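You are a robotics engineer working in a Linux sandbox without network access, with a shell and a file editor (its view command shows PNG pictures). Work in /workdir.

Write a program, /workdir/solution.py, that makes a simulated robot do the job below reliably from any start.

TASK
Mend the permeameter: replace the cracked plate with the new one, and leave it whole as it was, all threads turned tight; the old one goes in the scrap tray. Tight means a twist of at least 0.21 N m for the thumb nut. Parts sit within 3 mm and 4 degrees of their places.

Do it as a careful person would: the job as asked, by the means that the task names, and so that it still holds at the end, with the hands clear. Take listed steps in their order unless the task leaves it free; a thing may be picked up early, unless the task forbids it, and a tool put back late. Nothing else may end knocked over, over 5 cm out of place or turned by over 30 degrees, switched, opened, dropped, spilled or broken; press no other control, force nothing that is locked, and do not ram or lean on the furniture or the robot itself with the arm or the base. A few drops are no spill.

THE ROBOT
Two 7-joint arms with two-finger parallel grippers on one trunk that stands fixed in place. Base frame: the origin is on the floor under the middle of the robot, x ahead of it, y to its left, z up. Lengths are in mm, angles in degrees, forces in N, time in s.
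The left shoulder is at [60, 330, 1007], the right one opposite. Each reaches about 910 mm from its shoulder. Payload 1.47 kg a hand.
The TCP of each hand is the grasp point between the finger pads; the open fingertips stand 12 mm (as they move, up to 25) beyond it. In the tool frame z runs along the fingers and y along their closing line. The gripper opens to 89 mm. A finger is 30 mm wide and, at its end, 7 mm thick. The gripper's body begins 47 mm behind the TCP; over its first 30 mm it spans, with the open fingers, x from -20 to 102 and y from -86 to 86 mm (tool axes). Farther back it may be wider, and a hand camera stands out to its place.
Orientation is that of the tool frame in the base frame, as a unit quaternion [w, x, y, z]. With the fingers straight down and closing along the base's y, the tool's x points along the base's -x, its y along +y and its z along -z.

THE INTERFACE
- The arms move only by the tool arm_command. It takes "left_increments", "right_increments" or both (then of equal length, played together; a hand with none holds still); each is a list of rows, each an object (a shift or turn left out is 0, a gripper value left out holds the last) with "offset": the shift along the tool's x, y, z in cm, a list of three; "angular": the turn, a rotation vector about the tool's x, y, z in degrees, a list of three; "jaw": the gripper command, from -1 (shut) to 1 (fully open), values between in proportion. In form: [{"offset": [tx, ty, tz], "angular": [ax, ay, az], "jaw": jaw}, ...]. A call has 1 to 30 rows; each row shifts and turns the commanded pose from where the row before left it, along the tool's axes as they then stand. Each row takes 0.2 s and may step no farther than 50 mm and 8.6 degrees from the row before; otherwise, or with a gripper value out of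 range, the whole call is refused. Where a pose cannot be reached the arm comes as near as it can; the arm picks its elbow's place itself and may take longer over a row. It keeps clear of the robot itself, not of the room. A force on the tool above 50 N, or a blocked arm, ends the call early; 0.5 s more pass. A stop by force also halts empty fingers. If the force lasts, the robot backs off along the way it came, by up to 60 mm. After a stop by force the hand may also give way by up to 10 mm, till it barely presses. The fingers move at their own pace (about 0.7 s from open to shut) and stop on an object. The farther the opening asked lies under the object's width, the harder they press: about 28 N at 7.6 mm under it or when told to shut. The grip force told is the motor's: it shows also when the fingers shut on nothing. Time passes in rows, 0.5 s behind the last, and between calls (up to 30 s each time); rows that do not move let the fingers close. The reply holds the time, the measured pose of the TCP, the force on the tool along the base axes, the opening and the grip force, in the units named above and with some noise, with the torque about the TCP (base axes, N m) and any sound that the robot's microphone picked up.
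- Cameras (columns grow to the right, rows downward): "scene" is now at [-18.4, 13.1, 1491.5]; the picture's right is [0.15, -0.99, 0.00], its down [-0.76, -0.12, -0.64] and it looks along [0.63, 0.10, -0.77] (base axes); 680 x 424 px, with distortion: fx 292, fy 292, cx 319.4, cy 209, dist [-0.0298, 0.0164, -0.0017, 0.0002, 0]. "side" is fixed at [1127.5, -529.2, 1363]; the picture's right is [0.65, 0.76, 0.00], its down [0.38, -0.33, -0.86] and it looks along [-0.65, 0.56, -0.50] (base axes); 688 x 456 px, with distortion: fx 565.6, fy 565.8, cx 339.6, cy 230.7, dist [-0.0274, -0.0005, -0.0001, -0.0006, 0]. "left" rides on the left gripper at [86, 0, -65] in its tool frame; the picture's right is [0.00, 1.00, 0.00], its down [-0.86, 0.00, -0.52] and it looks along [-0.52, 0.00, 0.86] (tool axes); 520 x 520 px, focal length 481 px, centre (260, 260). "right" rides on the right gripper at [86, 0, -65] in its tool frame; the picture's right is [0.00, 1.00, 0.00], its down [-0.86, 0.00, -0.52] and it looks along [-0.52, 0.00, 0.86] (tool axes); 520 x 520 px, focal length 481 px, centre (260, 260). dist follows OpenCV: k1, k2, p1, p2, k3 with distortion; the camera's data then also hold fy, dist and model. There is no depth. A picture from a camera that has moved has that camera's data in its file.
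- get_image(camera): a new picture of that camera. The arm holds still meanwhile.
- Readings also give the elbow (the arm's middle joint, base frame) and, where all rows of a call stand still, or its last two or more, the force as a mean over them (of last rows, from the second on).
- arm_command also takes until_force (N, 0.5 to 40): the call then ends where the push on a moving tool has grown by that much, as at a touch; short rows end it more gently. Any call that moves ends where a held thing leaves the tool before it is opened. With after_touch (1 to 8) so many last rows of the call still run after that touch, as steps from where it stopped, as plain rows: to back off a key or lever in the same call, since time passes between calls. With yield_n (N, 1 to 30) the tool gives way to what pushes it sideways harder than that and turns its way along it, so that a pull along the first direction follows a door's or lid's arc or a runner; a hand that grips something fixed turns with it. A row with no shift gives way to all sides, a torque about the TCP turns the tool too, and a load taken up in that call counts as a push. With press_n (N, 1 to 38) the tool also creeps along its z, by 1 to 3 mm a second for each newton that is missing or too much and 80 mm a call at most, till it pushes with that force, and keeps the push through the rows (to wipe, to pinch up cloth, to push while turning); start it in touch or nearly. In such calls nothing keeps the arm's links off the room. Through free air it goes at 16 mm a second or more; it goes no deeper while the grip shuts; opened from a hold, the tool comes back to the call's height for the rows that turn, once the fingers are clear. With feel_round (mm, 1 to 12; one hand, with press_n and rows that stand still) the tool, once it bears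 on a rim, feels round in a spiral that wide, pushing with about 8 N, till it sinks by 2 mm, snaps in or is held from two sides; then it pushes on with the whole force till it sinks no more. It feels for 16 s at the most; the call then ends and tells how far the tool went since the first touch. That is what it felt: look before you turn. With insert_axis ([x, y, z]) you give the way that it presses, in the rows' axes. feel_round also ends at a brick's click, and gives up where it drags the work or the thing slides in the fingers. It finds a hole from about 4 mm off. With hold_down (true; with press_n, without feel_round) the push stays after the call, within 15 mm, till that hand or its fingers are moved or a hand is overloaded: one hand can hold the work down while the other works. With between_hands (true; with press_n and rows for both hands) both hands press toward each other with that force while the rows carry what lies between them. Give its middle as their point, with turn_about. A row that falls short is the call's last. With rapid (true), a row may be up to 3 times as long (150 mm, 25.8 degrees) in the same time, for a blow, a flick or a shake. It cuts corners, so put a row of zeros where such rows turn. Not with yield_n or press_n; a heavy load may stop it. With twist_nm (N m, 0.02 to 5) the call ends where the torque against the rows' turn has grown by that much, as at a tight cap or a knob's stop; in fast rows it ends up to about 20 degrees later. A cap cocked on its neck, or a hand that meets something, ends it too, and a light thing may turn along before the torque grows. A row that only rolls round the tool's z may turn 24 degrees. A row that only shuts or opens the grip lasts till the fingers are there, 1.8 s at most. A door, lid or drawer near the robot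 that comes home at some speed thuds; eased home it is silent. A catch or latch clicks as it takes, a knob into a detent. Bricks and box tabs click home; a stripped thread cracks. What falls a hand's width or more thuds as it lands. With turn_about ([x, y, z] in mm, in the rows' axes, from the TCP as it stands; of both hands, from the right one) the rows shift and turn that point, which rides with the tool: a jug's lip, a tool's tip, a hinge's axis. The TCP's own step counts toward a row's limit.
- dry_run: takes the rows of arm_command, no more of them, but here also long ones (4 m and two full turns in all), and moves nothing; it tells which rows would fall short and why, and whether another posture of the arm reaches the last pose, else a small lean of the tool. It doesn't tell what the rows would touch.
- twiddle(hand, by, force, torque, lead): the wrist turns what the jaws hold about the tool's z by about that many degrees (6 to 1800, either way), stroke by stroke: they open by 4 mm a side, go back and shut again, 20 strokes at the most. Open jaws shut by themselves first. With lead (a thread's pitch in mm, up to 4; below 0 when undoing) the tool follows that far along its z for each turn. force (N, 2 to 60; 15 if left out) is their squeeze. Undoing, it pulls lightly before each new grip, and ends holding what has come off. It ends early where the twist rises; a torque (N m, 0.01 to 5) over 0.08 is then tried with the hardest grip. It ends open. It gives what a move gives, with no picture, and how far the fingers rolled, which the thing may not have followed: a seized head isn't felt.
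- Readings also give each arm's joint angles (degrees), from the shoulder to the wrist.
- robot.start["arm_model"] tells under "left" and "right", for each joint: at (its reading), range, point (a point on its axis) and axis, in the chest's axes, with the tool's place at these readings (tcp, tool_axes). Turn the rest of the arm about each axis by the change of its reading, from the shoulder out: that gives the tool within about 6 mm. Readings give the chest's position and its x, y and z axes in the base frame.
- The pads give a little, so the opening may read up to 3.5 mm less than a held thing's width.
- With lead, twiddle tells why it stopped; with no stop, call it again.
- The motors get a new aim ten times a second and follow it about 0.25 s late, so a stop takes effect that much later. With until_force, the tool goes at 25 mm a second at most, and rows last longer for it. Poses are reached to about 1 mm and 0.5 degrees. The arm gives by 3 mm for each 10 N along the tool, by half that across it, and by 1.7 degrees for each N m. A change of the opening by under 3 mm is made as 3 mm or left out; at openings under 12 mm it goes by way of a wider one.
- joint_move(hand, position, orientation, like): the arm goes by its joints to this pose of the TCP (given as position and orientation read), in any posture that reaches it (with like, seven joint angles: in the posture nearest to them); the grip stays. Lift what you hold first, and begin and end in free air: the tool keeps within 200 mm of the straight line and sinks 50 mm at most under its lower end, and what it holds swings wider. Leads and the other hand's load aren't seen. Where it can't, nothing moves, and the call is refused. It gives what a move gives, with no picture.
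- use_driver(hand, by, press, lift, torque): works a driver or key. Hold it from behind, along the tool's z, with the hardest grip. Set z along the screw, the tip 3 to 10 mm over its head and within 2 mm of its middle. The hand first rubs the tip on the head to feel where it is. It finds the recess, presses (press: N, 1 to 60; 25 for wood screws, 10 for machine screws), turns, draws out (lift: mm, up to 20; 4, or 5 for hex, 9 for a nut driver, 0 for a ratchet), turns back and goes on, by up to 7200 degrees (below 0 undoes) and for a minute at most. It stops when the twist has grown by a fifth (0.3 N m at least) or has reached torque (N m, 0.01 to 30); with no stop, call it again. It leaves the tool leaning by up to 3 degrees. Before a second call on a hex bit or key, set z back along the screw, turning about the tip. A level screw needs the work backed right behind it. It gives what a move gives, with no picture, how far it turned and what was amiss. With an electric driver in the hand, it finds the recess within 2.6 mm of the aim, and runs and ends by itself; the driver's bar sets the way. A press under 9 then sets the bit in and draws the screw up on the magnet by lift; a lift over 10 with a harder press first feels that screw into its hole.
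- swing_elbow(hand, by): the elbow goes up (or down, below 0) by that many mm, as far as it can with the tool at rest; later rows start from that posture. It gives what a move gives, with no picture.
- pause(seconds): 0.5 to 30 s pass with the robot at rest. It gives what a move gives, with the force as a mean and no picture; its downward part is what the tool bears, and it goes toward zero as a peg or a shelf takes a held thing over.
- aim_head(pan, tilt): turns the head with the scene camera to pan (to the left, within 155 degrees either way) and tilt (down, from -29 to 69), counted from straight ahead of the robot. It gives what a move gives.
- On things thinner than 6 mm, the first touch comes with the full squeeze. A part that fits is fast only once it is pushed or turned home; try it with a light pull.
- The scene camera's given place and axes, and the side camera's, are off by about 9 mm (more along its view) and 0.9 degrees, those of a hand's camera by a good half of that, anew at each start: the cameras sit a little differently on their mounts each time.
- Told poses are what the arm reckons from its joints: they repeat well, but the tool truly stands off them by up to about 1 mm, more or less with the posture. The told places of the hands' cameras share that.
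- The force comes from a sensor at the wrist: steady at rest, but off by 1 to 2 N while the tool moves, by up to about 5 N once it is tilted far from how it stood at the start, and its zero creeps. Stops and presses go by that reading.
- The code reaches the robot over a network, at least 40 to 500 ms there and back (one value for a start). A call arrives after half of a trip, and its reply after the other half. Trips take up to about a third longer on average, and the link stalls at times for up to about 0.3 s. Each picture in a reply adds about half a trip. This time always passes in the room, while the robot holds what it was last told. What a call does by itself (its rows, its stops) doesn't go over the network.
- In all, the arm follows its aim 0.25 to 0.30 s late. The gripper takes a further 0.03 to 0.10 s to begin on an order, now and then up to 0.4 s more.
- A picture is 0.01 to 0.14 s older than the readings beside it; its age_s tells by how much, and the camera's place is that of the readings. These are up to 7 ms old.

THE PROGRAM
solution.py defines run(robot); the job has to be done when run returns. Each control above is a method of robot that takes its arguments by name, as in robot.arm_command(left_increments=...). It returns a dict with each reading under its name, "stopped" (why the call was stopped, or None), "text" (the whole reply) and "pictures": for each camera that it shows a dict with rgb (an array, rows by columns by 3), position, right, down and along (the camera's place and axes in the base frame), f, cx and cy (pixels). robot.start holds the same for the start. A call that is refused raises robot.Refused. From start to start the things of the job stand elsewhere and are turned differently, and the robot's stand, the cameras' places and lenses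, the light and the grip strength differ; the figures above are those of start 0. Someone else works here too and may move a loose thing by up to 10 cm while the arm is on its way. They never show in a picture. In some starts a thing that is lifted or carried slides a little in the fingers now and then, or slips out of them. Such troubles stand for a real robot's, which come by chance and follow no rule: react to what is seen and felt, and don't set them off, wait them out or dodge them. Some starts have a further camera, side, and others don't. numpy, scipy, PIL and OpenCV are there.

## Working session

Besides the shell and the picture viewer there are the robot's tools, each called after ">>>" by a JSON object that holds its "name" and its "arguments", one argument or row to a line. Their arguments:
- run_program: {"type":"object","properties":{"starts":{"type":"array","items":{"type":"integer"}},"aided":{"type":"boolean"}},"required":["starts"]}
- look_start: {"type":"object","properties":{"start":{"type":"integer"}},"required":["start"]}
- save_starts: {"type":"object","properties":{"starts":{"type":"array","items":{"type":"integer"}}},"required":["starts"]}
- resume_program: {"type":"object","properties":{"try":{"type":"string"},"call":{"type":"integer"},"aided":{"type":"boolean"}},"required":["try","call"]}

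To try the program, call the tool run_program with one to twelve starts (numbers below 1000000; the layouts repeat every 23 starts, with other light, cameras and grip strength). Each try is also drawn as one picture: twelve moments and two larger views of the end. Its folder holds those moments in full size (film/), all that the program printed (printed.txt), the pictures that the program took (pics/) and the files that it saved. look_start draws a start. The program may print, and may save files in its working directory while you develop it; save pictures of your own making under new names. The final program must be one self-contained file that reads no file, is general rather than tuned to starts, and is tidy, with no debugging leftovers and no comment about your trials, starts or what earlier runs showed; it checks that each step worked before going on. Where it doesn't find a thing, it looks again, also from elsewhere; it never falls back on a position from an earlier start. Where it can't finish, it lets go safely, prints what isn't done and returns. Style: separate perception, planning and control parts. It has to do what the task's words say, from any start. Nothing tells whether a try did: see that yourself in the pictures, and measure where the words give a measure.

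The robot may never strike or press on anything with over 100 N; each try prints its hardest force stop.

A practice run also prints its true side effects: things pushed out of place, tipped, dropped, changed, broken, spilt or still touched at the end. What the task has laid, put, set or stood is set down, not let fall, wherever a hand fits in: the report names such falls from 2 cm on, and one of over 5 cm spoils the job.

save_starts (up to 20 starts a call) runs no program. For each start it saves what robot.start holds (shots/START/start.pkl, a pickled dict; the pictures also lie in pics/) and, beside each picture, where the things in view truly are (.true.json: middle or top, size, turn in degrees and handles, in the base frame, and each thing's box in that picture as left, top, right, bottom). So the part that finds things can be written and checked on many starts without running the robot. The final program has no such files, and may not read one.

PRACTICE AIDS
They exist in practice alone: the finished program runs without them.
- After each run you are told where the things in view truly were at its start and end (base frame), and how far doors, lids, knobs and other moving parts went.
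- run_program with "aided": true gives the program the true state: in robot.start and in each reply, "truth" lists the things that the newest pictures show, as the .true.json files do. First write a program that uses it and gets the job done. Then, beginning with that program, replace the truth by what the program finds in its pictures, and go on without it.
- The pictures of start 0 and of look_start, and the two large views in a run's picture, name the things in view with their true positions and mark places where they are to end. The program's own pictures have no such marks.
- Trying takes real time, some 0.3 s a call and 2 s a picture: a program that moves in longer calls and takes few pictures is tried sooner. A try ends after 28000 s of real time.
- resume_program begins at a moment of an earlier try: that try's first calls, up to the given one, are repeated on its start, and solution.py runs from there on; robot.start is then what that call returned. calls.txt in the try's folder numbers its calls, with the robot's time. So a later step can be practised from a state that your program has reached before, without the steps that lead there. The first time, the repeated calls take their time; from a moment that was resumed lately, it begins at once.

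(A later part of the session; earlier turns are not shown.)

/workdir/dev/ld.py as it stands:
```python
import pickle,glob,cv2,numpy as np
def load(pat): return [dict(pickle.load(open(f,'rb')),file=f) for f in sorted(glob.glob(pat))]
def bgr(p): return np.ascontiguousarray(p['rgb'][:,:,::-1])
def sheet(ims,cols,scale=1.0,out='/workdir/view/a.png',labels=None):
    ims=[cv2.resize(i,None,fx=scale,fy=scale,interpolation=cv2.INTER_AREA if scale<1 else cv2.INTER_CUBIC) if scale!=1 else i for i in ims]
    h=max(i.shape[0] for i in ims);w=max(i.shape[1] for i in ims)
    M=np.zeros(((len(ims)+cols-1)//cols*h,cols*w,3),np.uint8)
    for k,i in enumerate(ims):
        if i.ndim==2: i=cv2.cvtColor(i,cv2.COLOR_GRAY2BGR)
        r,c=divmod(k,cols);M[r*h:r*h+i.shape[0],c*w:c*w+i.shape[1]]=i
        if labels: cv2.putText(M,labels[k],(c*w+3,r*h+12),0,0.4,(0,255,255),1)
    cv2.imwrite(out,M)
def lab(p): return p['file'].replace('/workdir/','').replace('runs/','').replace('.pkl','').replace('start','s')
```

```bash
cd /workdir && cat src/p5*.py
```

```text
# ======================================================================
# CONTROL
# ======================================================================

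TOUCH = 3.5         # N
SNUG = 0.08         # N m
TIGHT = 0.32        # N m, half as much again as is asked
UNDO = 0.8          # N m


class Mishap(Exception):
    """A step did not go as it should; it can be tried again."""


class OutOfReach(Mishap):
    """The arm fell short of a pose."""


def rows_through(tools, step):
    """The rows that lead from the first pose through the others."""
    rows = []
    for here, there in zip(tools, tools[1:]):
        change = inverse(here) @ there
        shift, turn = change[:3, 3], rotvec(change[:3, :3])
        count = int(max(np.linalg.norm(shift) / step, np.linalg.norm(turn) / 8.4)) + 1
        rows += [{"offset": (rot(-k * turn / count) @ shift / count / 10).tolist(), "angular": (turn / count).tolist()} for k in range(count)]
    return rows


class Link:
    """The robot, with its latest readings."""

    def __init__(self, robot):
        self.robot, self.readings = robot, robot.start

    def call(self, name, **arguments):
        try:
            self.readings = getattr(self.robot, name)(**arguments)
        except self.robot.Refused as refusal:
            raise Mishap(f"the robot refused: {refusal}") from refusal
        return self.readings

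    def picture(self, camera):
        return self.robot.get_image(camera=camera)["pictures"][camera]

    def look_from_head(self, pan):
        self.call("aim_head", pan=pan, tilt=48)
        return Picture(self.picture("scene"))


class Hand:
    """One arm with its gripper and camera. `load` is the part in its fingers and `held` that part's pose there."""

    def __init__(self, link, side, bench):
        self.link, self.side, self.bench = link, side, bench
        self.aim, self.resting = self.pose, False
        self.mount, self.cast, self.calibrated = np.eye(4), None, False
        self.load, self.held = None, None

    def read(self, name):
        return np.array(self.link.readings[f"{self.side}_{name}"], float)

    @property
    def pose(self):
        w, x, y, z = self.read("orientation")
        return pose(self.read("position"), Rotation.from_quat([x, y, z, w]).as_matrix())

    @property
    def roll(self):
        return 180 + self.read("joint angles")[6] * (1 if self.side == "left" else -1)

    @property
    def opening(self):
        return float(self.read("grip_width"))

    def grips(self, part):
        return part.width - 5 < self.opening < part.width + 3 and self.read("gripper_force") > 5

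    def play(self, rows, **options):
        """Run the rows; tells why they were stopped, if they were."""
        self.resting = False
        for first in range(0, len(rows), 30):
            batch = rows[first:first + 30]
            reply = self.link.call("arm_command", **{f"{self.side}_increments": batch}, **options)
            short = "out of reach" in reply["text"]
            for row in batch:
                self.aim = self.aim @ pose(10 * np.array(row.get("offset", [0, 0, 0])), rot(row.get("angular", [0, 0, 0])))
            if reply["stopped"] or short or "press_n" in options:
                self.aim = self.pose
            if self.load and not self.grips(self.load):
                lost = self.let_go()
                raise Mishap(f"the {lost.name} slipped out of the fingers")
            if short:
                raise OutOfReach("a pose was out of reach")
            if reply["stopped"]:
                return reply["stopped"]
        return None

    def follow(self, tools, step):
        stopped = self.play(rows_through([self.aim, *tools], step))
        if stopped:
            raise Mishap(f"the arm was stopped: {stopped}")

    def move(self, target, step=30.0):
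        self.follow(way(self.side, self.roll, [self.aim, target], step, 8.0)[1:], step)

    def carry(self, goal):
        self.follow(self.bench.plan_carry(self.side, self.roll, self.load, self.held, self.aim, goal), 15.0)

    def feel(self, target, step=1.0, force=TOUCH):
        """Move toward a pose; tells whether something was touched on the way."""
        return self.play(rows_through(way(self.side, self.roll, [self.aim, target], step, 8.0), step), until_force=force) is not None

    def approach(self, target):
        if self.feel(target, 4.0, TOUCH + 1.5):
            raise Mishap("something is in the hand's way")

    def trim(self, target):
        """Take out most of what the arm has fallen short of a pose."""
        for _ in range(4):
            self.play([{}])
            error = inverse(self.pose) @ target
            shift, turn = error[:3, 3], rotvec(error[:3, :3])
            if np.linalg.norm(shift[:2]) < 0.45 and abs(shift[2]) < 1.0 and np.linalg.norm(turn) < 0.5:
                break
            self.move(self.aim @ pose(0.6 * shift, rot(0.6 * turn)))
        self.aim = target

    def rise(self):
        if self.aim[2, 3] < self.bench.level + TRAVEL_HEIGHT - 12:
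            self.move(aloft(self.side, self.aim, self.bench.level), 20.0)

    def hover(self, target):
        self.rise()
        self.move(aloft(self.side, target, self.bench.level))

    def rest(self):
        """Stand by, up and to the side, out of the other arm's way and of the head's view."""
        if not self.resting:
            point = SHOULDER[self.side] + [270, np.copysign(100, SHOULDER[self.side][1]), 113]
            self.hover(tool_pose(point, azimuth(self.side, point) + np.clip(self.roll, 60, 300)))
            self.resting = True

    def jaws(self, opening):
        self.play([{"jaw": float(np.clip(2 * opening / WIDE_OPEN - 1, -1, 1))}])

    def shut_on(self, part):
        self.jaws(part.width - 15)
        if not self.grips(part):
            raise Mishap(f"the fingers closed to {self.opening:.0f} mm, not on the {part.name}")

    def let_go(self):
        """Open the fingers; the part is then thought to stand where it was held."""
        part, self.load = self.load, None
        place = self.pose @ self.held
        part.place = self.bench.standing(part, upright(place[:3, 3], yaw_of(place)))
        self.bench.loose.append(part)
        self.jaws(part.opening)
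        return part

    def look(self):
        self.play([{}])
        picture = Picture(self.link.picture(self.side), self.pose[:3, 3], self.opening, self.mount, self.cast)
        self.cast = picture.cast
        return picture

    def check_hold(self):
        """See how the part sits in the fingers; tells how far that is from how it was thought to."""
        before, seen = self.held, find_in_hand(self.look(), self.load.shape, self.held)
        self.held = before if seen is None else seen
        return np.linalg.norm(self.held[:3, 3] - before[:3, 3])

    def touch_down(self, tool, margin):
        """Come down gently on what should be met at this pose; tells how far above it that was."""
        self.approach(shifted(tool, margin * UP))
        if not self.feel(shifted(tool, -margin * UP)):
            raise Mishap("there was nothing to be felt below")
        self.play([{}])
        self.aim = self.pose
        return self.aim[2, 3] - tool[2, 3]

    def put_down(self, tool):
        """Lower the held part till it stands, and leave it there."""
        if self.touch_down(tool, 11.0) > 8:
            raise Mishap(f"the {self.load.name} came down on something")
        self.let_go()
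        self.move(shifted(self.aim, 20 * UP), 8.0)
        self.rise()

    def ease_in(self, tool):
        """Lower the held part along its guides; tells whether it has come down to this pose.

        If it catches, it is pressed lightly, and then felt round. A part that slides in the fingers ends a little early.
        """
        if not self.feel(shifted(tool, -4 * UP), 1.3):
            return False
        for allowance, options in ((3.0, {}), (6.0, {"feel_round": 3})):
            if self.pose[2, 3] > tool[2, 3] + allowance:
                self.play([{}] * 10, press_n=8, **options)
        return self.pose[2, 3] < tool[2, 3] + 6.0

    def grasp(self, part, tool, floor):
        """Grip a part from above. A thin one is gripped at a height felt from the floor beside it."""
        if part.thin:
            low = part.tips - floor + (fingertip(part.width) - fingertip(part.opening)) * abs(tool[2, 2])
            error = self.touch_down(shifted(tool, -low * UP), 5.0)
            if error > 4:
                raise Mishap(f"the fingers came down on something beside the {part.name}")
            tool = shifted(tool, error * UP)
            self.move(tool)
        else:
            self.approach(tool)
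        self.shut_on(part)

    def twiddle(self, seated, raised, by, torque):
        """Turn a nut that stands `raised` over the pose in which it is gripped when seated; tells why that ended early, if it did."""
        calls = int(np.ceil(abs(by) / 900))
        for _ in range(calls):
            tool = tool_pose(seated[:3, 3] + np.clip(raised, 0, THREAD_TRAVEL) * UP, yaw_and_swing(self.aim)[0])
            self.move(tool)
            self.trim(tool)
            reply = self.link.call("twiddle", hand=self.side, by=float(by / calls), force=15 if by > 0 else 25, torque=torque,
                                   lead=float(np.copysign(PITCH, by)))
            self.aim = self.pose
            if reply["stopped"]:
                return reply["stopped"]
            raised -= reply["fingers rolled"] / 360 * PITCH
        return ""
```

```bash
cd /workdir && cat src/p6*.py
```

```text
# ======================================================================
# THE JOB
# ======================================================================

TRIES = 6
LOOSE = 1.3     # how far over the head the nuts stand before they are tightened


class Job:
    """The steps of the repair. Each goes by what is seen, so that it can be begun again after a mishap."""

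    def __init__(self, robot):
        self.link, self.bench = Link(robot), Bench()
        self.hands = {side: Hand(self.link, side, self.bench) for side in SHOULDER}
        self.main = self.active = self.hands["left"]    # the hand that works on the cell, and the one now at work
        self.home = None                                # where the cell is to stand at the end

    def steps(self):
        bench = self.bench
        return ([("find the cell, the new plate and the scrap tray", self.survey, ()),
                 ("slide the cell within reach", self.draw_near, ())]
                + [(f"take off the {part.name}", self.take_off, (part,)) for part in (*bench.nuts, bench.head, bench.ring)]
                + [("put the cracked plate in the scrap tray", self.scrap, (bench.old_plate,))]
                + [(f"put on the {part.name}", self.put_on, (part,)) for part in (bench.new_plate, bench.ring, bench.head, *bench.nuts)]
                + [("tighten the thumb nuts", self.clamp, ()), ("leave the cell where it stood", self.put_back, ())])

    def attempt(self, step, *parts):
        for done in range(TRIES):
            try:
                if done:
                    self.recover(*parts)
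                step(*parts)
                return True
            except Mishap as mishap:
                print(f"  {mishap}")
        return False

    def recover(self, part=None):
        """Empty the hand, and see whether the part has ended up on the cell or on the bench."""
        hand = self.active
        hand.aim = hand.pose
        if hand.load:
            hand.check_hold()
            self.park(hand)
        elif hand.read("gripper_force") > 5:
            hand.jaws(hand.opening + 14)
        hand.rise()
        if part and (part in self.bench.stack or span(part.place[:3, 3], self.bench.cell.place[:3, 3]) < SEARCH_REACH):
            self.inspect(part)
        if part in self.bench.loose:
            self.search(part)

    def stand_down(self):
        self.attempt(self.recover)
        for hand in self.hands.values():
            self.attempt(hand.rest)

    def use(self, hand):
        if hand is not self.active:
            self.active.rest()
            self.active = hand
        return hand

    def hand_for(self, part, point):
        """The hand to work at a point: the main one, unless the other has to lean much less."""
        return min(self.hands.values(), key=lambda hand: (lean_needed(hand.side, part, point) + 10 * (hand is not self.main),
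                                                          span(point, SHOULDER[hand.side])))

    # ------------------------------------------------------------------ looking

    def clues(self, part):
        """Rough places for a thing: where it was, then from the head's camera, then from high over the bench."""
        bench, middle = self.bench, np.array([650.0, 0.0, self.bench.level])
        if part.place is not None:
            yield part.place
        for pan in (0, 25, -25):
            self.active.rest()
            picture = self.link.look_from_head(pan)
            picture.screens += bench.screens(part)
            yield from (place for _, place in blobs(picture, part.shape, bench.level, middle, 500))
        for side, heading in itertools.product(SHOULDER, (-20, 10, -45)):
            point = at_height(pose(SHOULDER[side] + 650 * direction(heading if side == "left" else -heading)), bench.level)[:3, 3]
            for picture in self.views(self.hands[side], [view_pose(side, point, bench.level, 400, 180)], part):
                yield from (place for _, place in blobs(picture, part.shape, bench.level, point, 300))

    def look_for(self, hand, sought):
        """A picture in which the other known things are marked."""
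        picture = hand.look()
        picture.screens += self.bench.screens(sought)
        if sought is not self.bench.cell:
            picture.screens.append(self.bench.cell_solid())
        return picture

    def views(self, hand, tools, sought):
        """Pictures from those of the poses that the arm reaches."""
        for tool in (tool for tool in tools if tool is not None):
            try:
                self.use(hand).hover(tool)
            except OutOfReach:
                continue
            yield self.look_for(hand, sought)

    def sight(self, hand, picture, part, expected):
        """Note where the picture shows a thing on the bench; tells whether it does."""
        bench, depth = self.bench, 0.3 if hand.calibrated else 12
        place = find(picture, part.shape, bench.standing(part, expected), SEARCH_REACH, depth, lambda point: bench.may_stand(part, point))
        if place is not None:
            part.place = bench.standing(part, place)
        return place is not None

    def search(self, part):
        for clue in self.clues(part):
            point = apply(at_height(clue, self.bench.level), part.shape.level * UP)
            outlooks = ((320, 180), (380, 120), (380, 240)) if clue is part.place else ((300, 180),)
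            tools = {hand: [view_pose(side, point, self.bench.level, *outlook) for outlook in outlooks] for side, hand in self.hands.items()}
            hand = min(tools, key=lambda h: (tools[h][0] is None, span(point, SHOULDER[h.side]) - 200 * h.calibrated))
            if any(self.sight(hand, picture, part, clue) for picture in self.views(hand, tools[hand], part)):
                return
        raise Mishap(f"the {part.name} is nowhere to be seen")

    def calibrate(self, hand, part):
        """Find how the camera sits on the hand, by looking at a thing from all round; gives the pictures."""
        pictures, places, hand.mount = [], [], np.eye(4)
        tools = views_all_round(hand.side, apply(part.place, part.shape.level * UP), self.bench.level, hand.roll > 180)
        for picture in self.views(hand, tools, part):
            place = find(picture, part.shape, part.place, 60, 12)
            if place is not None:
                pictures.append(picture)
                places.append(place)
        fit = calibrate(pictures, places, part.shape) if len(pictures) >= 3 else None
        if fit is None or fit.support < 0.8:
            self.search(part)
            raise Mishap(f"the views of the {part.name} did not agree")
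        hand.mount, part.place, hand.calibrated = fit.mount, fit.place, True
        return pictures

    def correct_height(self, hand, part, error):
        """What the camera took for a thing's height was low by this much; so the camera sits higher on the hand."""
        hand.mount = inverse(CAMERA) @ shifted(CAMERA @ hand.mount, [0, 0, -error])
        part.place = shifted(part.place, error * UP)

    def over_seat(self, part):
        """Hover over a part's seat and take the cell's place anew; gives the picture."""
        bench, hand = self.bench, self.use(self.main)
        others = [p for p in bench.stack if p is not part]
        stacks = [others + [part], others][::1 if part in bench.stack else -1]
        for _ in range(3):
            hand.hover(bench.plan_cell(hand.side, nominal_hold(part), bench.seat_of(part)[:3, 3]))
            hand.jaws(part.opening)
            picture = hand.look()
            picture.screens += bench.screens(part)
            before, place = bench.cell.place, find_cell(picture, stacks, bench.cell.place)
            if place is None:
                bench.cell.shape = cell_shape(stacks[0])
                self.search(bench.cell)
                self.use(hand)
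            else:
                bench.cell.place = at_height(place, bench.level)
            if span(bench.cell.place[:3, 3], before[:3, 3]) > 15:
                self.home = bench.cell.place @ inverse(before) @ self.home
            elif place is not None:
                picture.screens.append((bench.cell.place, cell_shape(others).prisms))
                return picture
        raise Mishap("the cell could not be made out")

    def inspect(self, part):
        """See whether a part is on the cell, and note it; tells whether it sits in its seat."""
        bench, picture = self.bench, self.over_seat(part)
        place = find_on_cell(picture, part, bench.seat_of(part))
        here, there = (bench.loose, bench.stack) if place is None else (bench.stack, bench.loose)
        if part in there:
            there.remove(part)
            here.append(part)
        if place is None:
            part.place = bench.cell.place if part.place is None else part.place
            return False
        part.place, error = place, inverse(bench.seat_of(part)) @ place
        return np.linalg.norm(error[:2, 3]) < 2.2 and abs(error[2, 3]) < 2.2 and tilt_of(error) < 3

    def height_of(self, nut):
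        """How far a nut is seen to stand over its seat."""
        self.inspect(nut)
        if nut not in self.bench.stack:
            raise Mishap("the thumb nut is not on its post")
        return nut.place[2, 3] - self.bench.seat_of(nut)[2, 3]

    # ------------------------------------------------------------------ moving things about the bench

    def line_up(self, hand, part, leans):
        """Bring the hand close over a part on the bench, looking at it from high up and again from there; gives hold and pose."""
        looks = 0
        for _ in range(7):
            plan = self.bench.plan_grip(hand.side, part, leans)
            if plan is None:
                raise Mishap(f"the {part.name} lies where this hand can't grip it")
            if looks == 2:
                return plan
            self.use(hand).hover(plan[1])
            if looks:
                hand.move(shifted(plan[1], 55 * UP), 20.0)
            before = part.place
            if self.sight(hand, self.look_for(hand, part), part, before):
                looks = looks + 1 if span(before[:3, 3], part.place[:3, 3]) < (30, 6)[looks] else 0
            else:
                self.search(part)
                looks = int(looks == 0 and span(before[:3, 3], part.place[:3, 3]) < 30)
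        raise Mishap(f"the {part.name} does not stay where it is seen")

    def pick(self, hand, part, leans):
        """Grip a part on the bench, lift it a little and see that it is held well."""
        if not hand.calibrated:
            self.calibrate(hand, part)
            self.correct_height(hand, part, self.bench.standing(part, part.place)[2, 3] - part.place[2, 3])
        hand.jaws(part.opening)
        held, tool = self.line_up(hand, part, leans)
        hand.grasp(part, tool, 0.0)
        self.bench.loose.remove(part)
        hand.load, hand.held, gripped = part, held, hand.aim
        hand.move(shifted(gripped, 12 * UP), 4.0)
        if hand.check_hold() > 3:
            hand.put_down(gripped)
            raise Mishap(f"the {part.name} was not held well")

    def park(self, hand, taker=None):
        plan = self.bench.plan_parking(hand.side, hand.load, hand.held, (taker or hand).side)
        if plan is None:
            raise Mishap(f"there is no room to put the {hand.load.name} down")
        try:
            hand.carry(plan[0])
            hand.put_down(plan[0])
        except Mishap:
            self.bench.rule_out(plan[1])
            raise

    def fetch(self, hand, part, leans):
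        """Get a part from the bench into this hand; one that is too far for that is first put down nearer."""
        if self.bench.plan_grip(hand.side, part, leans) is None:
            helper = self.use(self.hand_for(part, part.place[:3, 3]))
            self.pick(helper, part, LEANS)
            self.park(helper, hand)
        self.pick(self.use(hand), part, leans)

    # ------------------------------------------------------------------ work on the cell

    def grip_on_cell(self, part):
        """The pose in which to grip a part where it was last seen on the cell."""
        return self.bench.plan_cell(self.main.side, nominal_hold(part), part.place[:3, 3])

    def slide(self, goal):
        """Slide the whole cell by the bar of its head, taking a little of its weight."""
        bench, hand = self.bench, self.main
        if not self.inspect(bench.head):
            raise Mishap("the head is not in its seat")
        hand.grasp(bench.head, self.grip_on_cell(bench.head), 0.0)
        end = goal @ inverse(bench.cell.place) @ hand.aim
        hand.move(shifted(hand.aim, 2.5 * UP), 1.0)
        hand.move(shifted(end, 2.5 * UP), 2.0)
        hand.trim(shifted(end, 2.5 * UP))
        hand.move(end, 1.0)
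        hand.jaws(bench.head.opening)
        bench.cell.place = goal
        self.inspect(bench.head)

    def turn(self, nut, by, torque):
        """Turn a nut that has just been looked at; tells why that ended early, if it did."""
        hand, seat = self.main, self.bench.seat_of(nut)[:3, 3]
        hand.approach(self.grip_on_cell(nut))
        return hand.twiddle(self.bench.plan_cell(hand.side, nominal_hold(nut), seat), nut.place[2, 3] - seat[2], by, torque)

    def take_out(self, part):
        """Lift a part off the cell, straight up till it is clear of what guides it."""
        bench, hand = self.bench, self.main
        self.inspect(part)
        if part not in bench.stack:
            raise Mishap(f"the {part.name} is not on the cell")
        if part.shape is not NUT:
            hand.grasp(part, self.grip_on_cell(part), bench.level + BASE_TOP - part.place[2, 3])
        elif "come off" in self.turn(part, -4500, UNDO):
            hand.shut_on(part)
        else:
            raise Mishap("the thumb nut has not come off its thread")
        gripped = hand.aim
        clear = bench.plan_cell(hand.side, nominal_hold(part), (bench.level + part.entry + 9) * UP)
        if hand.feel(at_height(gripped, max(clear[2, 3], gripped[2, 3])), 2.0, 10.0) and hand.grips(part):
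            hand.move(gripped, 2.0)
            raise Mishap(f"the {part.name} sticks")
        bench.stack.remove(part)
        hand.load, hand.held = part, nominal_hold(part)
        hand.check_hold()

    def insert(self, part):
        """Lower the held part into its seat; a nut only as far as the start of its thread."""
        bench, hand = self.bench, self.main
        seat = shifted(bench.seat_of(part), THREAD_TRAVEL * UP * (part.shape is NUT))
        hand.carry(bench.plan_cell(hand.side, hand.held, seat[:3, 3]))
        hand.check_hold()
        if tilt_of(hand.held) > 2:
            raise Mishap(f"the {part.name} sits askew in the fingers")
        tool = bench.plan_cell(hand.side, hand.held, seat[:3, 3])
        above = shifted(tool, (bench.level + part.entry + 4 - seat[2, 3]) * UP)
        hand.approach(above)
        hand.trim(above)
        if not hand.ease_in(tool):
            hand.feel(above, 2.0, 10.0)
            raise Mishap(f"the {part.name} does not go down into its seat")
        bench.loose.remove(hand.let_go())
        bench.stack.append(part)
        part.place = seat

    def settle(self, part):
        """Tells whether a part sits in its seat; a nut is first turned till it stands just clear of the head."""
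        if part.shape is not NUT:
            return self.inspect(part)
        for _ in range(4):
            excess = self.height_of(part) - LOOSE
            if abs(excess) < 0.8:
                return True
            self.turn(part, 360 * excess / PITCH, SNUG if excess > 0 else UNDO)
        return False

    # ------------------------------------------------------------------ the steps

    def survey(self):
        bench, cell = self.bench, self.bench.cell
        for hand in self.hands.values():
            if not hand.resting:
                hand.move(aloft(hand.side, hand.aim, SHOULDER[hand.side][2] - 80))
                hand.rest()
        overview, middle = self.link.look_from_head(0), np.array([650.0, 0.0, bench.level])
        rough = {part: next(iter(blobs(overview, part.shape, bench.level, middle, 500)), (0, None)) for part in (cell, *bench.loose)}
        if cell.place is None:
            cell.place = rough[cell][1]
            self.search(cell)
        self.main = max(self.hands.values(), key=lambda hand: nut_slack(hand.side, cell.place))
        hand = self.use(self.main)
        hand.jaws(WIDE_OPEN)
        pictures = self.calibrate(hand, cell)
        hand.jaws(bench.head.opening)
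        tool = bench.plan_cell(hand.side, nominal_hold(bench.head), apply(cell.place, bench.head.seat))
        tool = at_height(tool, cell.place[2, 3] + bench.head.seat[2] + HEAD_DISC_TOP + fingertip(hand.opening))
        hand.hover(tool)
        error = hand.touch_down(tool, 6.0)
        hand.rise()
        if abs(error) > 4.5:
            raise Mishap("the cell is not as high as it seemed")
        self.correct_height(hand, cell, error)
        bench.level, self.home = cell.place[2, 3], cell.place
        for picture in pictures:
            picture.camera = picture.told @ hand.mount
        if rough[cell][1] is not None and span(rough[cell][1][:3, 3], cell.place[:3, 3]) < 80:
            overview.camera = overview.told = shifted(overview.camera, cell.place[:3, 3] - rough[cell][1][:3, 3])
        for part in bench.loose:
            found = [find_whole(picture, part.shape, cell.place, 400) for picture in pictures]
            found += [place for score, place in blobs(overview, part.shape, bench.level, middle, 500, 1) if score > 0.6]
            part.place = next((at_height(place, bench.level) for place in found if place is not None), None)
            if part.place is None:
                self.search(part)
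        bench.chart(pictures, overview)

    def draw_near(self):
        if nut_slack(self.main.side, self.bench.cell.place) < 7:
            self.slide(drawn_near(self.main.side, self.bench.cell.place))
            if nut_slack(self.main.side, self.bench.cell.place) < 7:
                raise Mishap("the cell is still too far off")

    def take_off(self, part):
        if part in self.bench.stack:
            self.take_out(part)
            self.park(self.main)

    def scrap(self, plate):
        bench = self.bench
        self.search(bench.tray)
        if plate in bench.stack or not bench.in_tray(plate.place[:3, 3]):
            point = bench.tray.place[:3, 3]
            hand = self.hand_for(plate, point)
            lean = lean_needed(hand.side, plate, point)
            if plate in bench.stack:
                self.take_out(plate)
                if hand is not self.main or lean > 12:
                    self.park(self.main, hand)
            if not hand.load:
                self.fetch(hand, plate, [angle for angle in LEANS if angle >= min(lean, LEANS[-1])])
            plan = bench.plan_scrap(hand.side, hand.held)
            if plan is None:
                raise Mishap("the scrap tray is out of this hand's reach")
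            hand.carry(plan[1])
            hand.put_down(plan[1])
            self.search(bench.tray)
            self.search(plate)
        if not bench.in_tray(plate.place[:3, 3]):
            raise Mishap("the cracked plate is not in the scrap tray")
        bench.loose.remove(plate)

    def put_on(self, part):
        if part in self.bench.stack:
            if self.settle(part):
                return
            self.take_off(part)
        self.over_seat(part)
        self.fetch(self.main, part, [0])
        self.insert(part)
        if not self.settle(part):
            raise Mishap(f"the {part.name} does not sit in its seat")

    def clamp(self):
        """Tighten the nuts by turns, since one tightened alone tips the head and jams the other."""
        first, second = sorted(self.bench.nuts, key=lambda nut: nut.place[2, 3])
        self.put_on(first)
        self.put_on(second)
        turns = [(second, 900, SNUG), (second, -120, UNDO), (first, 900, SNUG)] + [(second, 900, TIGHT), (first, 900, TIGHT)] * 2
        for nut, by, torque in turns:
            self.height_of(nut)
            if "torque asked" not in self.turn(nut, by, torque) and torque == TIGHT:
                raise Mishap("a thumb nut has not become tight")
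        if max(abs(self.height_of(nut)) for nut in (first, second)) > 1.8:
            raise Mishap("the head is not clamped level")

    def put_back(self):
        for allowance in (2.5, 3.0, 8.0, 20.0):
            error = inverse(self.home) @ self.bench.cell.place
            if max(np.linalg.norm(error[:3, 3]), abs(yaw_of(error))) < allowance:
                return
            self.slide(self.home)
        raise Mishap("the cell has not come back to its place")


def run(robot):
    job = Job(robot)
    steps = job.steps()
    while steps:
        what, step, parts = steps[0]
        print(what)
        if not job.attempt(step, *parts):
            break
        steps.pop(0)
    job.stand_down()
    print("Not done: " + "; ".join(what for what, _, _ in steps) if steps else "The permeameter is mended.")
```

```bash
cd /workdir && cat dev/wrap.py; cat dev/e10.py; cat dev/lg.sh; cat dev/ny.py; ls dev runs
```

```text
# ---------------------------------------------------------------- development wrapper
import pickle, time, sys, traceback, builtins
np.set_printoptions(suppress=True, linewidth=220, precision=1)
_LOG = open('log.txt', 'w', buffering=1)
_S = dict(n=0, pic=0, truth={}, t0=time.time(), clock=0, job=None)
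def _log(*a): builtins.print(*a, file=_LOG)
def print(*a):
    _log('#####', '%.0fs' % _S['clock'], *a)
    if a and (a[0].startswith('  ') or a[0].startswith(('Not', 'The'))): builtins.print('%.0fs' % _S['clock'], *a)
def _where():
    f = sys._getframe(2); out = []
    while f:
        if f.f_code.co_name in ('attempt',): break
        if not f.f_code.co_name.startswith(('_', '<')) and f.f_code.co_name not in ('call', 'play', 'picture', 'wrapped'): out.append(f.f_code.co_name)
        f = f.f_back
    return '<'.join(out[:4])
class _Robot:
    def __init__(s, r): s.r = r; s.start = r.start; s.Refused = r.Refused
    def __getattr__(s, name):
        def wrapped(**k):
            rep = getattr(s.r, name)(**k); _S['n'] += 1
            if 'truth' in rep: _S['truth'] = rep['truth']
            if name == 'get_image':
                _log('%d get_image %s  [%s]' % (_S['n'], k['camera'], _where())); return rep
            _S['clock'] = rep.get('clock', 0)
            side = k.get('hand') or ('left' if 'left_increments' in k else 'right')
            rows = k.get(side + '_increments')
            opt = {a: b for a, b in k.items() if not a.endswith('increments') and a != 'hand'}
            what = name if rows is None else 'jaw' if 'jaw' in rows[0] else 'idle' if not rows[0] else '%drows' % len(rows)
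            extra = [l for l in rep['text'].split('\n') if not l.startswith(('left', 'right', 'chest', 'head', 'clock')) and l.strip()]
            _log('%d %.0fs %s %s %s p%s F%s Mz %.2f w %.1f g %.0f J7 %.0f %s [%s]' % (_S['n'], _S['clock'], side[0], what, opt or '', np.array(rep[side + '_position']), np.array(rep[side + '_wrist_force']), rep[side + '_moment'][2],
                 rep[side + '_grip_width'], rep[side + '_gripper_force'], rep[side + '_joint angles'][6], ' | '.join(extra)[:400], _where()))
            return rep
        return wrapped
_Pinit = Picture.__init__
def _init(s, data, tcp=None, opening=None, mount=np.eye(4), cast=None):
    _Pinit(s, data, tcp, opening, mount, cast); s.n = _S['n']; s.truth = _S['truth']
    pickle.dump(dict(tcp=tcp, w=opening, mount=mount, cast=cast, truth=_S['truth']), open('p%03d.pkl' % s.n, 'wb'))
Picture.__init__ = _init
_NAMES = {id(NUT): 'thumb nut', id(HEAD): 'cell head', id(RING): 'brass soil ring', id(OLD_PLATE): 'cracked plate', id(NEW_PLATE): 'new plate', id(TRAY): 'scrap'}
def _desc(pic, shape, place):
    name = _NAMES.get(id(shape), 'cell')
    if place is None: return '%s NONE' % name
    s = '%s at %s yaw %.1f tilt %.1f' % (name, place[:3, 3], yaw_of(place), tilt_of(place))
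    try:
        f = fit_edges([pic], shape, place, np.zeros(6)); s += ' sup %.2f/%d pur %.2f' % (f.support, f.edges, purity(pic, shape, place))
    except Exception as e: s += ' ?%r' % e
    ts = [t for t in pic.truth or [] if t['name'] == (name if name != 'cell' else 'cell base')]
    if ts:
        g = lambda t: np.array(t.get('centre') or t.get('top'))
        t = min(ts, key=lambda t: span(g(t), place[:3, 3])); c = g(t) - (direction(t['yaw']) * 10.6 if name == 'cell' else 0)
        s += '  ERR %s z %.1f' % (place[:2, 3] - c[:2], place[2, 3] - t.get('foot_top_z', [740])[0]) + (' yaw %.1f' % wrap(yaw_of(place) - t['yaw'], 180) if shape.period == 180 else '') + (' ttilt %s' % t['tilt'] if t.get('tilt') else '')
    return s
def _spy(name, shape_of, place_of):
    fn = globals()[name]
    def spied(pic, *a, **k):
        _S['depth'] = _S.get('depth', 0) + 1
        out = fn(pic, *a, **k); _S['depth'] -= 1
        if not _S['depth']:
            pickle.dump((name, pic.n, [(p, [(q.outline, q.low, q.high) for q in ps]) for p, ps in pic.screens], None if out is None else place_of(pic, out),
                         [(q.outline, q.low, q.high, q.edges) for q in shape_of(a).prisms], [x for x in a if isinstance(x, np.ndarray)]), _FITS); _FITS.flush()
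            _log('      %s #%d: %s' % (name, pic.n, _desc(pic, shape_of(a), None if out is None else place_of(pic, out))),
                 '' if name != 'find_in_hand' or out is None else 'held %s change %s' % (out[:3, 3], out[:3, 3] - a[1][:3, 3]))
        return out
    globals()[name] = spied
_FITS = open('fits.pkl', 'wb')
_spy('find', lambda a: a[0], lambda p, o: o)
_spy('find_cell', lambda a: cell_shape(a[0][0]), lambda p, o: o)
_spy('find_on_cell', lambda a: a[0].shape, lambda p, o: o)
_spy('find_in_hand', lambda a: a[0], lambda p, o: p.tool @ o)
_cal = calibrate
def calibrate(pictures, places, shape):
    f = _cal(pictures, places, shape); _log('      calibrate', len(pictures), 'mount', f.mount[:3, 3], rotvec(f.mount[:3, :3]), 'sup %.2f' % f.support, f.place[:3, 3]); return f
_chart = Bench.chart
def _chart2(s, *a):
    _chart(s, *a); pickle.dump((s.grid, s.room, s.headroom, s.cell.place, [p.place for p in s.loose]), open('map.pkl', 'wb'))
Bench.chart = _chart2
_run = run
def run(robot):
    try: _run(_Robot(robot))
    except Exception:
        _log(traceback.format_exc()); builtins.print(traceback.format_exc()[-900:])
    builtins.print('calls', _S['n'], 'sim', _S['clock'], 'real %.0f' % (time.time() - _S['t0']))

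_stand = Job.stand_down
def _stand2(self):
    out = []
    try:
        for nut in self.bench.nuts:
            if nut not in self.bench.stack or nut.place is None: continue
            self.height_of(nut); hand = self.main
            hand.approach(self.grip_on_cell(nut)); hand.jaws(5); hand.play([{}] * 3)
            m0, ms = hand.read('moment')[2], []
            for k in range(9):
                hand.play([{'angular': [0, 0, -1.5]}, {}, {}]); ms.append(round(abs(float(hand.read('moment')[2] - m0)), 2))
                if len(ms) > 2 and ms[-1] < max(ms) - 0.015 and max(ms) > 0.1: break
            hand.jaws(nut.opening); out.append(ms)
    except Mishap as e: out.append(str(e))
    builtins.print('break', out)
    _stand(self)
Job.stand_down = _stand2
#!/bin/bash
# lg.sh RUN PATTERN BEFORE AFTER [NTH]
f=/workdir/runs/$1/log.txt; n=$(grep -n -E "$2" $f | sed -n "${5:-1}p" | cut -d: -f1)
sed -n "$((n-$3>0?n-$3:1)),$((n+$4))p" $f | sed -E 's/stopped in row ([0-9]+) \((left|right) hand\): the force on the tool changed by as much as was asked; the commanded pose now lies on the row.s line, as far along as the tool got/TOUCH \1/; s/\{.until_force.: ([0-9.]+)\}/u\1/; s/; the commanded pose is now the measured one//; s/  +/ /g' | grep -v -E "idle.*\[(look|touch_down)|get_image" | cut -c1-${W:-210}
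import sys,pickle,glob,os,re
for r in sys.argv[1:]:
    run='/workdir/runs/'+r;out=[];on=False
    for l in open(run+'/log.txt'):
        if l.startswith('#####') and ('tighten the' in l or 'slide the' in l): on=True
        if l.startswith('#####') and 'take off the head' in l: on=False; out.append('\n     ')
        if not on: continue
        m=re.match(r"(\d+) (\d+)s . twiddle \{'by': (-?[\d.]+).*?'torque': ([\d.]+).*rolled: (-?[\d.]+)",l)
        if m: out.append('T%s:%d'%(m[4],float(m[5])))
        if 'shut_on<grasp<slide' in l: out.append('SLIDE')
        m=re.match(r"(\d+) get_image",l)
        if m and os.path.exists(run+'/p%03d.pkl'%int(m[1])):
            tr=pickle.load(open(run+'/p%03d.pkl'%int(m[1]),'rb'))['truth']
            h=[t for t in tr if t['name']=='cell head']
            ns=sorted([t for t in tr if t['name']=='thumb nut' and 830<t['centre'][2]<850],key=lambda t:t['centre'][0]+t['centre'][1]*0.37)
            s='(%s)'%','.join('%d'%((t['yaw']-h[0]['yaw']+180)%360-180) for t in ns) if h else ''
            if not out or out[-1]!=s: out.append(s)
    print(r,' '.join(out))
dev:
base.py
c1.py
e1.py
e10.py
e2.py
e3.py
e4.py
e5.py
e6.py
e7.py
e8.py
e9.py
ed.py
ld.py
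lg.sh
lib.py
nuts.py
ny.py
show.py
tr.py
wrap.py

runs:
003_start2
004_start2
005_start2
006_start2
007_start2
008_start2
009_start2
010_start2
011_start2
012_start2
013_start0
013_start1
013_start10
013_start14
013_start16
013_start18
013_start20
013_start3
013_start4
013_start5
013_start6
013_start7
014_start2
014_start4
014_start6
015_start2
015_start9
016_start0
016_start2
016_start3
016_start4
016_start6
016_start9
017_start0
017_start1
017_start10
017_start11
017_start2
017_start5
017_start7
017_start8
018_start12
018_start13
018_start18
019_start0
019_start1
019_start11
019_start14
019_start15
019_start16
019_start17
019_start19
019_start20
019_start21
019_start22
019_start6
```

```bash
cd /workdir && grep -n "#####" runs/019_start15/log.txt | head -40; W=190 dev/lg.sh 019_start15 "head slipped" 22 30; cat dev/show.py; cat dev/tr.py
```

```text
1:##### 0s find the cell, the new plate and the scrap tray
50:##### 54s slide the cell within reach
51:##### 54s take off the thumb nut
83:##### 286s take off the thumb nut
126:##### 526s take off the head
147:##### 560s take off the soil ring
168:##### 595s put the cracked plate in the scrap tray
253:##### 710s put on the new plate
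323:##### 802s put on the soil ring
368:##### 851s put on the head
392:##### 874s   the head slipped out of the fingers
473:##### 987s   the head is nowhere to be seen
553:##### 1098s   the head is nowhere to be seen
647:##### 1226s   the head is nowhere to be seen
774:##### 1391s   the head is nowhere to be seen
835:##### 1483s   the head is nowhere to be seen
837:##### 1487s Not done: put on the head; put on the thumb nut; put on the thumb nut; tighten the thumb nuts; leave the cell where it stood
299 853s l jaw p[670.4 208.3 911.5] F[0.5 0. 0.2] Mz 0.02 w 45.2 g 0 J7 86 [jaws<over_seat<put_on]
 find_cell #301: cell at [671.3 208.9 739.3] yaw 69.1 tilt 0.0 sup 0.98/262 pur 1.00 ERR [-0.5 -1. ] z -0.7 yaw 0.1 
302 855s l jaw p[670.4 208.3 911.5] F[0.5 0.1 0.2] Mz 0.01 w 45.2 g 0 J7 86 [jaws<pick<fetch<put_on]
303 857s l 8rows p[584.2 407.4 910.4] F[0.6 0.3 0.2] Mz 0.01 w 45.2 g 0 J7 42 [follow<move<hover<line_up]
 find #305: cell head at [584.1 408.3 739.3] yaw -131.4 tilt 0.0 sup 0.95/191 pur 0.99 ERR [0.1 0.3] z -0.7 yaw 0.6 
306 859s l 1rows p[584.3 408. 910.4] F[0.4 0.1 0.2] Mz 0.02 w 45.2 g 0 J7 43 [follow<move<hover<line_up]
307 861s l 4rows p[584.1 408.4 831.8] F[0.7 0. 0.4] Mz 0.01 w 45.2 g 0 J7 45 [follow<move<line_up<pick]
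 find #309: cell head at [584.1 408.3 739.5] yaw -131.6 tilt 0.0 sup 0.95/275 pur 0.97 ERR [0.1 0.3] z -0.5 yaw 0.4 
310 866s l 14rows u5.0 p[584.7 408.1 777.1] F[0.6 0.1 0.4] Mz 0.02 w 45.2 g 0 J7 46 [feel<approach<grasp<pick]
311 867s l jaw p[584.6 408.4 777.1] F[0.3 0.4 0.4] Mz 0.01 w 32.0 g 28 J7 46 [jaws<shut_on<grasp<pick]
312 868s l 4rows p[584.4 408.2 788.7] F[ 0.5 0.2 -1.8] Mz 0.01 w 32.0 g 28 J7 46 [follow<move<pick<fetch]
 find_in_hand #314: cell head at [584.1 407.6 751.7] yaw -131.4 tilt 0.1 sup 0.93/235 pur 0.99 ERR [0.1 0.6] z -0.3 yaw 0.6 held [-0.7 0.1 37.5] change [-0.7 0.1 -0.2]
315 873s l 30rows p[590.3 280.7 811.4] F[ 0.2 -0.1 -0.2] Mz 0.02 w 17.2 g 0 J7 74 stopped in row 14 (left hand): the held thing left the tool [follow<carry<insert<put_on]
316 874s l jaw p[590.3 280.7 811.4] F[ 0.2 0. -0.2] Mz 0.02 w 45.2 g 0 J7 74 [jaws<let_go<follow<carry]
##### 874s the head slipped out of the fingers
317 876s l 5rows p[590.3 280.8 911.5] F[1. 0.1 0.2] Mz 0.02 w 45.2 g 0 J7 72 [follow<move<rise<recover]
318 877s l 4rows p[671.9 209. 911.9] F[ 0.7 -0.2 0.2] Mz 0.01 w 45.2 g 0 J7 85 [follow<move<hover<over_seat]
319 878s l jaw p[670.8 208.7 911.5] F[0.8 0. 0. ] Mz 0.01 w 45.2 g 0 J7 85 [jaws<over_seat<inspect<recover]
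 find_cell #321: cell at [671.2 209.2 739.3] yaw 69.1 tilt 0.0 sup 0.98/264 pur 1.00 ERR [-0.6 -0.7] z -0.7 yaw 0.1 
 find_on_cell #321: cell head NONE 
322 882s l 10rows p[669.6 273. 970.1] F[0.3 0. 0.1] Mz 0.01 w 45.2 g 0 J7 8 [follow<move<hover<views]
 find #324: cell head NONE 
325 886s l 8rows p[ 636.2 179.2 1021.6] F[0.6 0. 0.3] Mz 0.01 w 45.2 g 0 J7 -41 [follow<move<hover<views]
 find #327: cell head NONE 
328 891s l 15rows p[ 654.1 370.2 1021.7] F[0.6 0.1 0.3] Mz 0.02 w 45.2 g 0 J7 55 [follow<move<hover<views]
 find #330: cell head NONE 
331 896s l 12rows p[ 329.6 430. 1119.4] F[ 0.8 -0.1 0.1] Mz 0.01 w 45.2 g 0 J7 52 [follow<move<hover<rest]
332 897s r aim_head {'pan': 0, 'tilt': 48} p[ 329.3 -429.4 1119.1] F[ 0.6 1. -0.7] Mz 0.01 w 66.8 g 0 J7 15 [look_from_head<clues<search<recover]
334 901s l 13rows p[650. 301.7 953.7] F[0.6 0.2 0.4] Mz 0.02 w 45.2 g 0 J7 4 [follow<move<hover<views]
 find #336: cell head NONE 
337 903s l 2rows p[628.5 256. 954. ] F[0.3 0.1 0.1] Mz 0.01 w 45.2 g 0 J7 4 [follow<move<hover<views]
 find #339: cell head NONE 
# show.py RUNDIR n n n ...  : pictures with the fits drawn in
import sys,json,pickle
exec(open('/workdir/dev/lib.py').read())
def data(run,n):
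    calls=[int(l.split()[0]) for l in open(f'{run}/calls.txt') if 'get_image' in l]
    f=sorted((g for g in glob.glob(f'{run}/pics/*.png') if '/000_' not in g),key=lambda g:int(os.path.basename(g).split('_')[0]))[calls.index(n)];d=json.load(open(f[:-4]+'.json'));d['rgb']=cv2.imread(f)[:,:,::-1].copy();return d
def pic(run,n):
    e=pickle.load(open(f'{run}/p{n:03d}.pkl','rb'));p=Picture(data(run,n),e['tcp'],e['w'],e['mount'],e.get('cast'));p.truth=e['truth'];return p
def fits(run):
    f=open(f'{run}/fits.pkl','rb');out=[]
    while True:
        try: out.append(pickle.load(f))
        except EOFError: return out
def overlay(im,p,shape,place,k,col=(0,255,0)):
    pts,_=visible_edges(p,shape,place)
    for q in (p.project(apply(place,pts))+0.5)*k-0.5: cv2.circle(im,tuple(int(v*16) for v in q),14,col,-1,cv2.LINE_AA,4)
def base(run,n,k=1):
    return cv2.resize(np.uint8(255*(data(run,n)['rgb'][:,:,::-1]/255)**0.75),None,fx=k,fy=k,interpolation=cv2.INTER_CUBIC)
if __name__=='__main__':
    ims=[];labs=[]
    for a in sys.argv[1:]:
        if not a.isdigit(): run='/workdir/runs/'+a;F=fits(run);continue
        n=int(a);im=base(run,n);p=pic(run,n)
        for name,m,screens,place,prisms,args in F:
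            if m==n and place is not None:
                p.screens=[(pl,[Prism(*q) for q in ps]) for pl,ps in screens]
                overlay(im,p,Shape([Prism(*q) for q in prisms],'',None,20),place,1,{'find_cell':(0,255,255),'find_in_hand':(255,0,255)}.get(name,(0,255,0)))
        ims.append(im);labs.append(f'{run[-12:]} #{n}')
    sheet(ims,min(len(ims),3),labels=labs)
import sys,pickle,glob,os
run='/workdir/runs/'+sys.argv[1];a,b=int(sys.argv[2]),int(sys.argv[3]);names=sys.argv[4:]
for f in sorted(glob.glob(run+'/p[0-9]*.pkl')):
    n=int(os.path.basename(f)[1:-4])
    if a<=n<=b:
        print(n,[(t['name'][-5:],[int(v) for v in t.get('centre',t.get('top'))],int(t['yaw']),t.get('tilt')) for t in pickle.load(open(f,'rb'))['truth'] if any(k in t['name'] for k in names)])
```

```bash
cd /workdir && grep -n "#####" runs/019_start17/log.txt | head -40; W=190 dev/lg.sh 019_start17 "not on the cell" 14 40
```

```text
1:##### 0s find the cell, the new plate and the scrap tray
50:##### 55s slide the cell within reach
51:##### 55s take off the thumb nut
87:##### 283s take off the thumb nut
94:##### 289s   the thumb nut is not on the cell
225:##### 456s   the thumb nut is nowhere to be seen
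352:##### 622s   the thumb nut is nowhere to be seen
479:##### 791s   the thumb nut is nowhere to be seen
601:##### 948s   the thumb nut is nowhere to be seen
687:##### 1064s   the thumb nut is nowhere to be seen
689:##### 1068s Not done: take off the thumb nut; take off the head; take off the soil ring; put the cracked plate in the scrap tray; put on the new plate; put on the soil ring; put on the head; put on the thumb nut; put on the thumb nut; tighten the thumb nuts; leave the cell where it stood
57 272s l 27rows p[569.6 248.6 804.4] F[ 0.2 0.1 -0.5] Mz -0.01 w 31.8 g 28 J7 37 [follow<carry<park<take_off]
58 274s l 7rows u5.0 p[569.4 248.8 780.4] F[ 0.3 0.2 -0.1] Mz -0.01 w 31.8 g 28 J7 37 [feel<approach<touch_down<put_down]
59 278s l 23rows u3.5 p[570.2 249.1 769.3] F[0.3 0.1 0.1] Mz -0.01 w 31.8 g 28 J7 37 TOUCH 15 [feel<touch_down<put_down<park]
61 280s l jaw p[570.2 249.1 769.3] F[ 0.2 0. -0.1] Mz 0.00 w 44.0 g 0 J7 37 [jaws<let_go<put_down<park]
62 281s l 3rows p[569.8 249.1 789.3] F[ 0.3 0. -0.3] Mz -0.01 w 44.0 g 0 J7 37 [follow<move<put_down<park]
63 283s l 7rows p[569.3 248.8 913.2] F[ 0.4 0.2 -0.3] Mz -0.01 w 44.0 g 0 J7 39 [follow<move<rise<put_down]
##### 283s take off the thumb nut
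64 287s l 17rows p[657.3 128.5 913.5] F[ 0.2 0.3 -0.1] Mz 0.00 w 44.0 g 0 J7 -77 [follow<move<hover<over_seat]
65 288s l jaw p[657.1 128.4 913.4] F[ 0.4 0.3 -0.1] Mz 0.00 w 44.0 g 0 J7 -76 [jaws<over_seat<inspect<take_out]
 find_cell #67: cell at [665.3 178.2 741. ] yaw 80.3 tilt 0.0 sup 0.99/205 pur 0.95 ERR [ 0.5 -1.2] z 1.0 yaw 0.3 
 find_on_cell #67: thumb nut NONE 
##### 289s the thumb nut is not on the cell
68 290s l 1rows p[657.1 128.4 913.4] F[0.4 0.2 0. ] Mz -0.01 w 44.0 g 0 J7 -76 [follow<move<hover<over_seat]
69 291s l jaw p[657.1 128.4 913.4] F[ 0.4 0.3 -0.1] Mz -0.01 w 44.0 g 0 J7 -76 [jaws<over_seat<inspect<recover]
 find_cell #71: cell at [665.3 178.2 741. ] yaw 80.3 tilt 0.0 sup 0.97/211 pur 0.75 ERR [ 0.5 -1.2] z 1.0 yaw 0.3 
 find_on_cell #71: thumb nut NONE 
72 295s l 11rows p[731.1 161.4 969.6] F[ 0.3 0.4 -0.2] Mz 0.00 w 44.0 g 0 J7 0 [follow<move<hover<views]
 find #74: thumb nut NONE 
75 299s l 8rows p[ 682.6 74.5 1019.6] F[0.8 0.2 0. ] Mz -0.01 w 44.0 g 0 J7 -49 [follow<move<hover<views]
 find #77: thumb nut NONE 
78 304s l 15rows p[ 728.2 260.9 1019.8] F[0.3 0.1 0. ] Mz -0.01 w 44.0 g 0 J7 49 [follow<move<hover<views]
 find #80: thumb nut NONE 
81 308s l 15rows p[ 328.3 429.2 1119.3] F[ 0.4 0.2 -0.1] Mz 0.00 w 44.0 g 0 J7 61 [follow<move<hover<rest]
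82 310s r aim_head {'pan': 0, 'tilt': 48} p[ 329.9 -430.1 1120.1] F[-0.4 -0.2 0. ] Mz -0.01 w 88.8 g 0 J7 -103 [look_from_head<clues<search<recover]
84 311s r aim_head {'pan': 25, 'tilt': 48} p[ 329.9 -430.1 1120.1] F[-0.3 -0.1 0.1] Mz 0.00 w 88.8 g 0 J7 -103 [look_from_head<clues<search<recover]
86 316s l 14rows p[632.8 250.7 949.9] F[0.4 0.1 0.1] Mz -0.01 w 44.0 g 0 J7 -4 [follow<move<hover<views]
 find #88: thumb nut NONE 
89 322s l 14rows p[ 329. 429.3 1120. ] F[0.3 0.1 0. ] Mz -0.01 w 44.0 g 0 J7 12 [follow<move<hover<rest]
90 324s r aim_head {'pan': -25, 'tilt': 48} p[ 329.9 -430.1 1120.1] F[-0.4 -0.2 0.1] Mz -0.01 w 88.8 g 0 J7 -103 [look_from_head<clues<search<recover]
92 327s l 14rows p[638.6 238.9 948.5] F[ 0.3 0.1 -0.1] Mz 0.00 w 44.0 g 0 J7 -4 [follow<move<hover<views]
 find #94: thumb nut NONE 
95 332s l 7rows p[ 727.5 86.6 1038.6] F[0.7 0. 0. ] Mz -0.01 w 44.0 g 0 J7 -3 [follow<move<hover<views]
98 336s l 7rows p[549. 65.9 949.8] F[0.4 0.1 0.1] Mz -0.01 w 44.0 g 0 J7 -2 [follow<move<hover<views]
```

```bash
cd /workdir && python dev/show.py 019_start15 321 324 330 019_start17 67 71 74; python dev/tr.py 019_start15 305 330 head nut; cat dev/lib.py
```

```text
305 [(' head', [584, 408, 761], -132, 0), ('b nut', [568, 257, 748], 90, 0), ('b nut', [607, 321, 748], 178, 0)]
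309 [(' head', [584, 408, 761], -132, 0), ('b nut', [568, 257, 748], 90, 0), ('b nut', [607, 321, 748], 178, 0)]
314 [(' head', [584, 407, 773], -132, 0), ('b nut', [568, 257, 748], 90, 0), ('b nut', [607, 321, 748], 178, 0)]
321 [(' head', [581, 300, 770], -110, 25), ('b nut', [576, 245, 751], 96, 25), ('b nut', [610, 309, 751], -171, 25)]
324 [(' head', [581, 300, 770], -110, 25), ('b nut', [576, 245, 751], 96, 25), ('b nut', [610, 309, 751], -171, 25)]
327 [(' head', [581, 300, 770], -110, 25), ('b nut', [576, 245, 751], 96, 25), ('b nut', [610, 309, 751], -171, 25)]
330 [(' head', [581, 300, 770], -110, 25), ('b nut', [576, 245, 751], 96, 25), ('b nut', [610, 309, 751], -171, 25)]
import sys,os;sys.path[:0]=['/workdir/dev']
from ld import *
for f in sorted(glob.glob('/workdir/src/p[1-9]_*.py')): exec(compile(open(f).read(),f,'exec'))
np.set_printoptions(suppress=True,linewidth=200,precision=2)
def T(p,name): return [t for t in p['truth'] if t['name']==name]
def draw(pic,scale=2):
    im=cv2.resize(np.ascontiguousarray(np.uint8(np.clip(pic.rgb*1.3,0,255))[:,:,::-1]),None,fx=scale,fy=scale,interpolation=cv2.INTER_CUBIC)
    if hasattr(pic,'dbg'):
        for p,n,o,w in zip(*pic.dbg[:4]):
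            c=(0,255,0) if w>0 and abs(o)<1.5 else (0,0,255)
            q=(p+0.5)*scale-0.5
            cv2.circle(im,tuple(int(v*16) for v in q),int(16*0.6*scale),c,-1,cv2.LINE_AA,4)
    return im
def groups(pics):
    G={}
    for p in pics:
        px,n,o,w,pts,world=p.dbg
        mm=np.linalg.norm(world-p.camera[:3,3],axis=1)/p.focal[0]
        for t,oo,ww in zip(p.tags,o*mm,w*(abs(o)<2.5)): G.setdefault(t,[]).append((oo,ww))
    return G
def regress(acc,pic,shape,place,pre=''):
    pts,tan=visible_edges(pic,shape,place)
    if not len(pts): return
    px=pic.project(apply(place,pts));n=(pic.project(apply(place,pts+0.1*tan))-px)[:,::-1]*[1,-1];n/=np.linalg.norm(n,axis=1,keepdims=True)
    o,w=edge_offsets(pic,px,n,2.0)
    out=np.cross(tan,UP)
    for i,t in enumerate(pic.tags):
        if t.endswith('s'):
            d=pts[i,:2]-shape.prisms[int(t[:-1])].outline.mean(0);out[i]=np.r_[d/np.linalg.norm(d),0]
    a=np.sum((pic.project(apply(place,pts+out))-px)*n,1);b=np.sum((pic.project(apply(place,pts+UP))-px)*n,1)
    for i,t in enumerate(pic.tags):
        k=pre+t
        if len(shape.prisms[int(t[:-1])].outline)==4 and not t.endswith('s'): k+='x' if abs(out[i,0])>.5 else 'y'
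        acc.setdefault(k,[]).append((a[i],b[i],o[i],w[i]))
def report(acc):
    for k,v in sorted(acc.items()):
        v=np.array(v);x=np.zeros(2)
        for it in range(8):
            w=v[:,3]/(1+((v[:,2]-v[:,:2]@x)/0.8)**2);A=v[:,:2]
            x=np.linalg.solve(A.T@(w[:,None]*A)+1e-1*np.eye(2),A.T@(w*v[:,2]))
        r=v[:,2]-v[:,:2]@x
        print('%-10s n %5d  grow %.2f  up %.2f   med|r| %.2f px  w %.2f'%(k,len(v),*x,np.median(abs(r)),v[:,3].mean()))
def seen(shape,others):
    return Shape(list(shape.prisms),shape.colour,shape.face,shape.level,shape.period)
def P(d,mount=np.eye(4)):
    if d.get('cam')=='scene': return Picture(d)
    return Picture(d,d['tool'][:3,3] if 'tool' in d else d['tcp'],d['w'],mount)
def mute(ps,z): return [Prism(p.outline,p.low+z,p.high+z,'') for p in ps]
```

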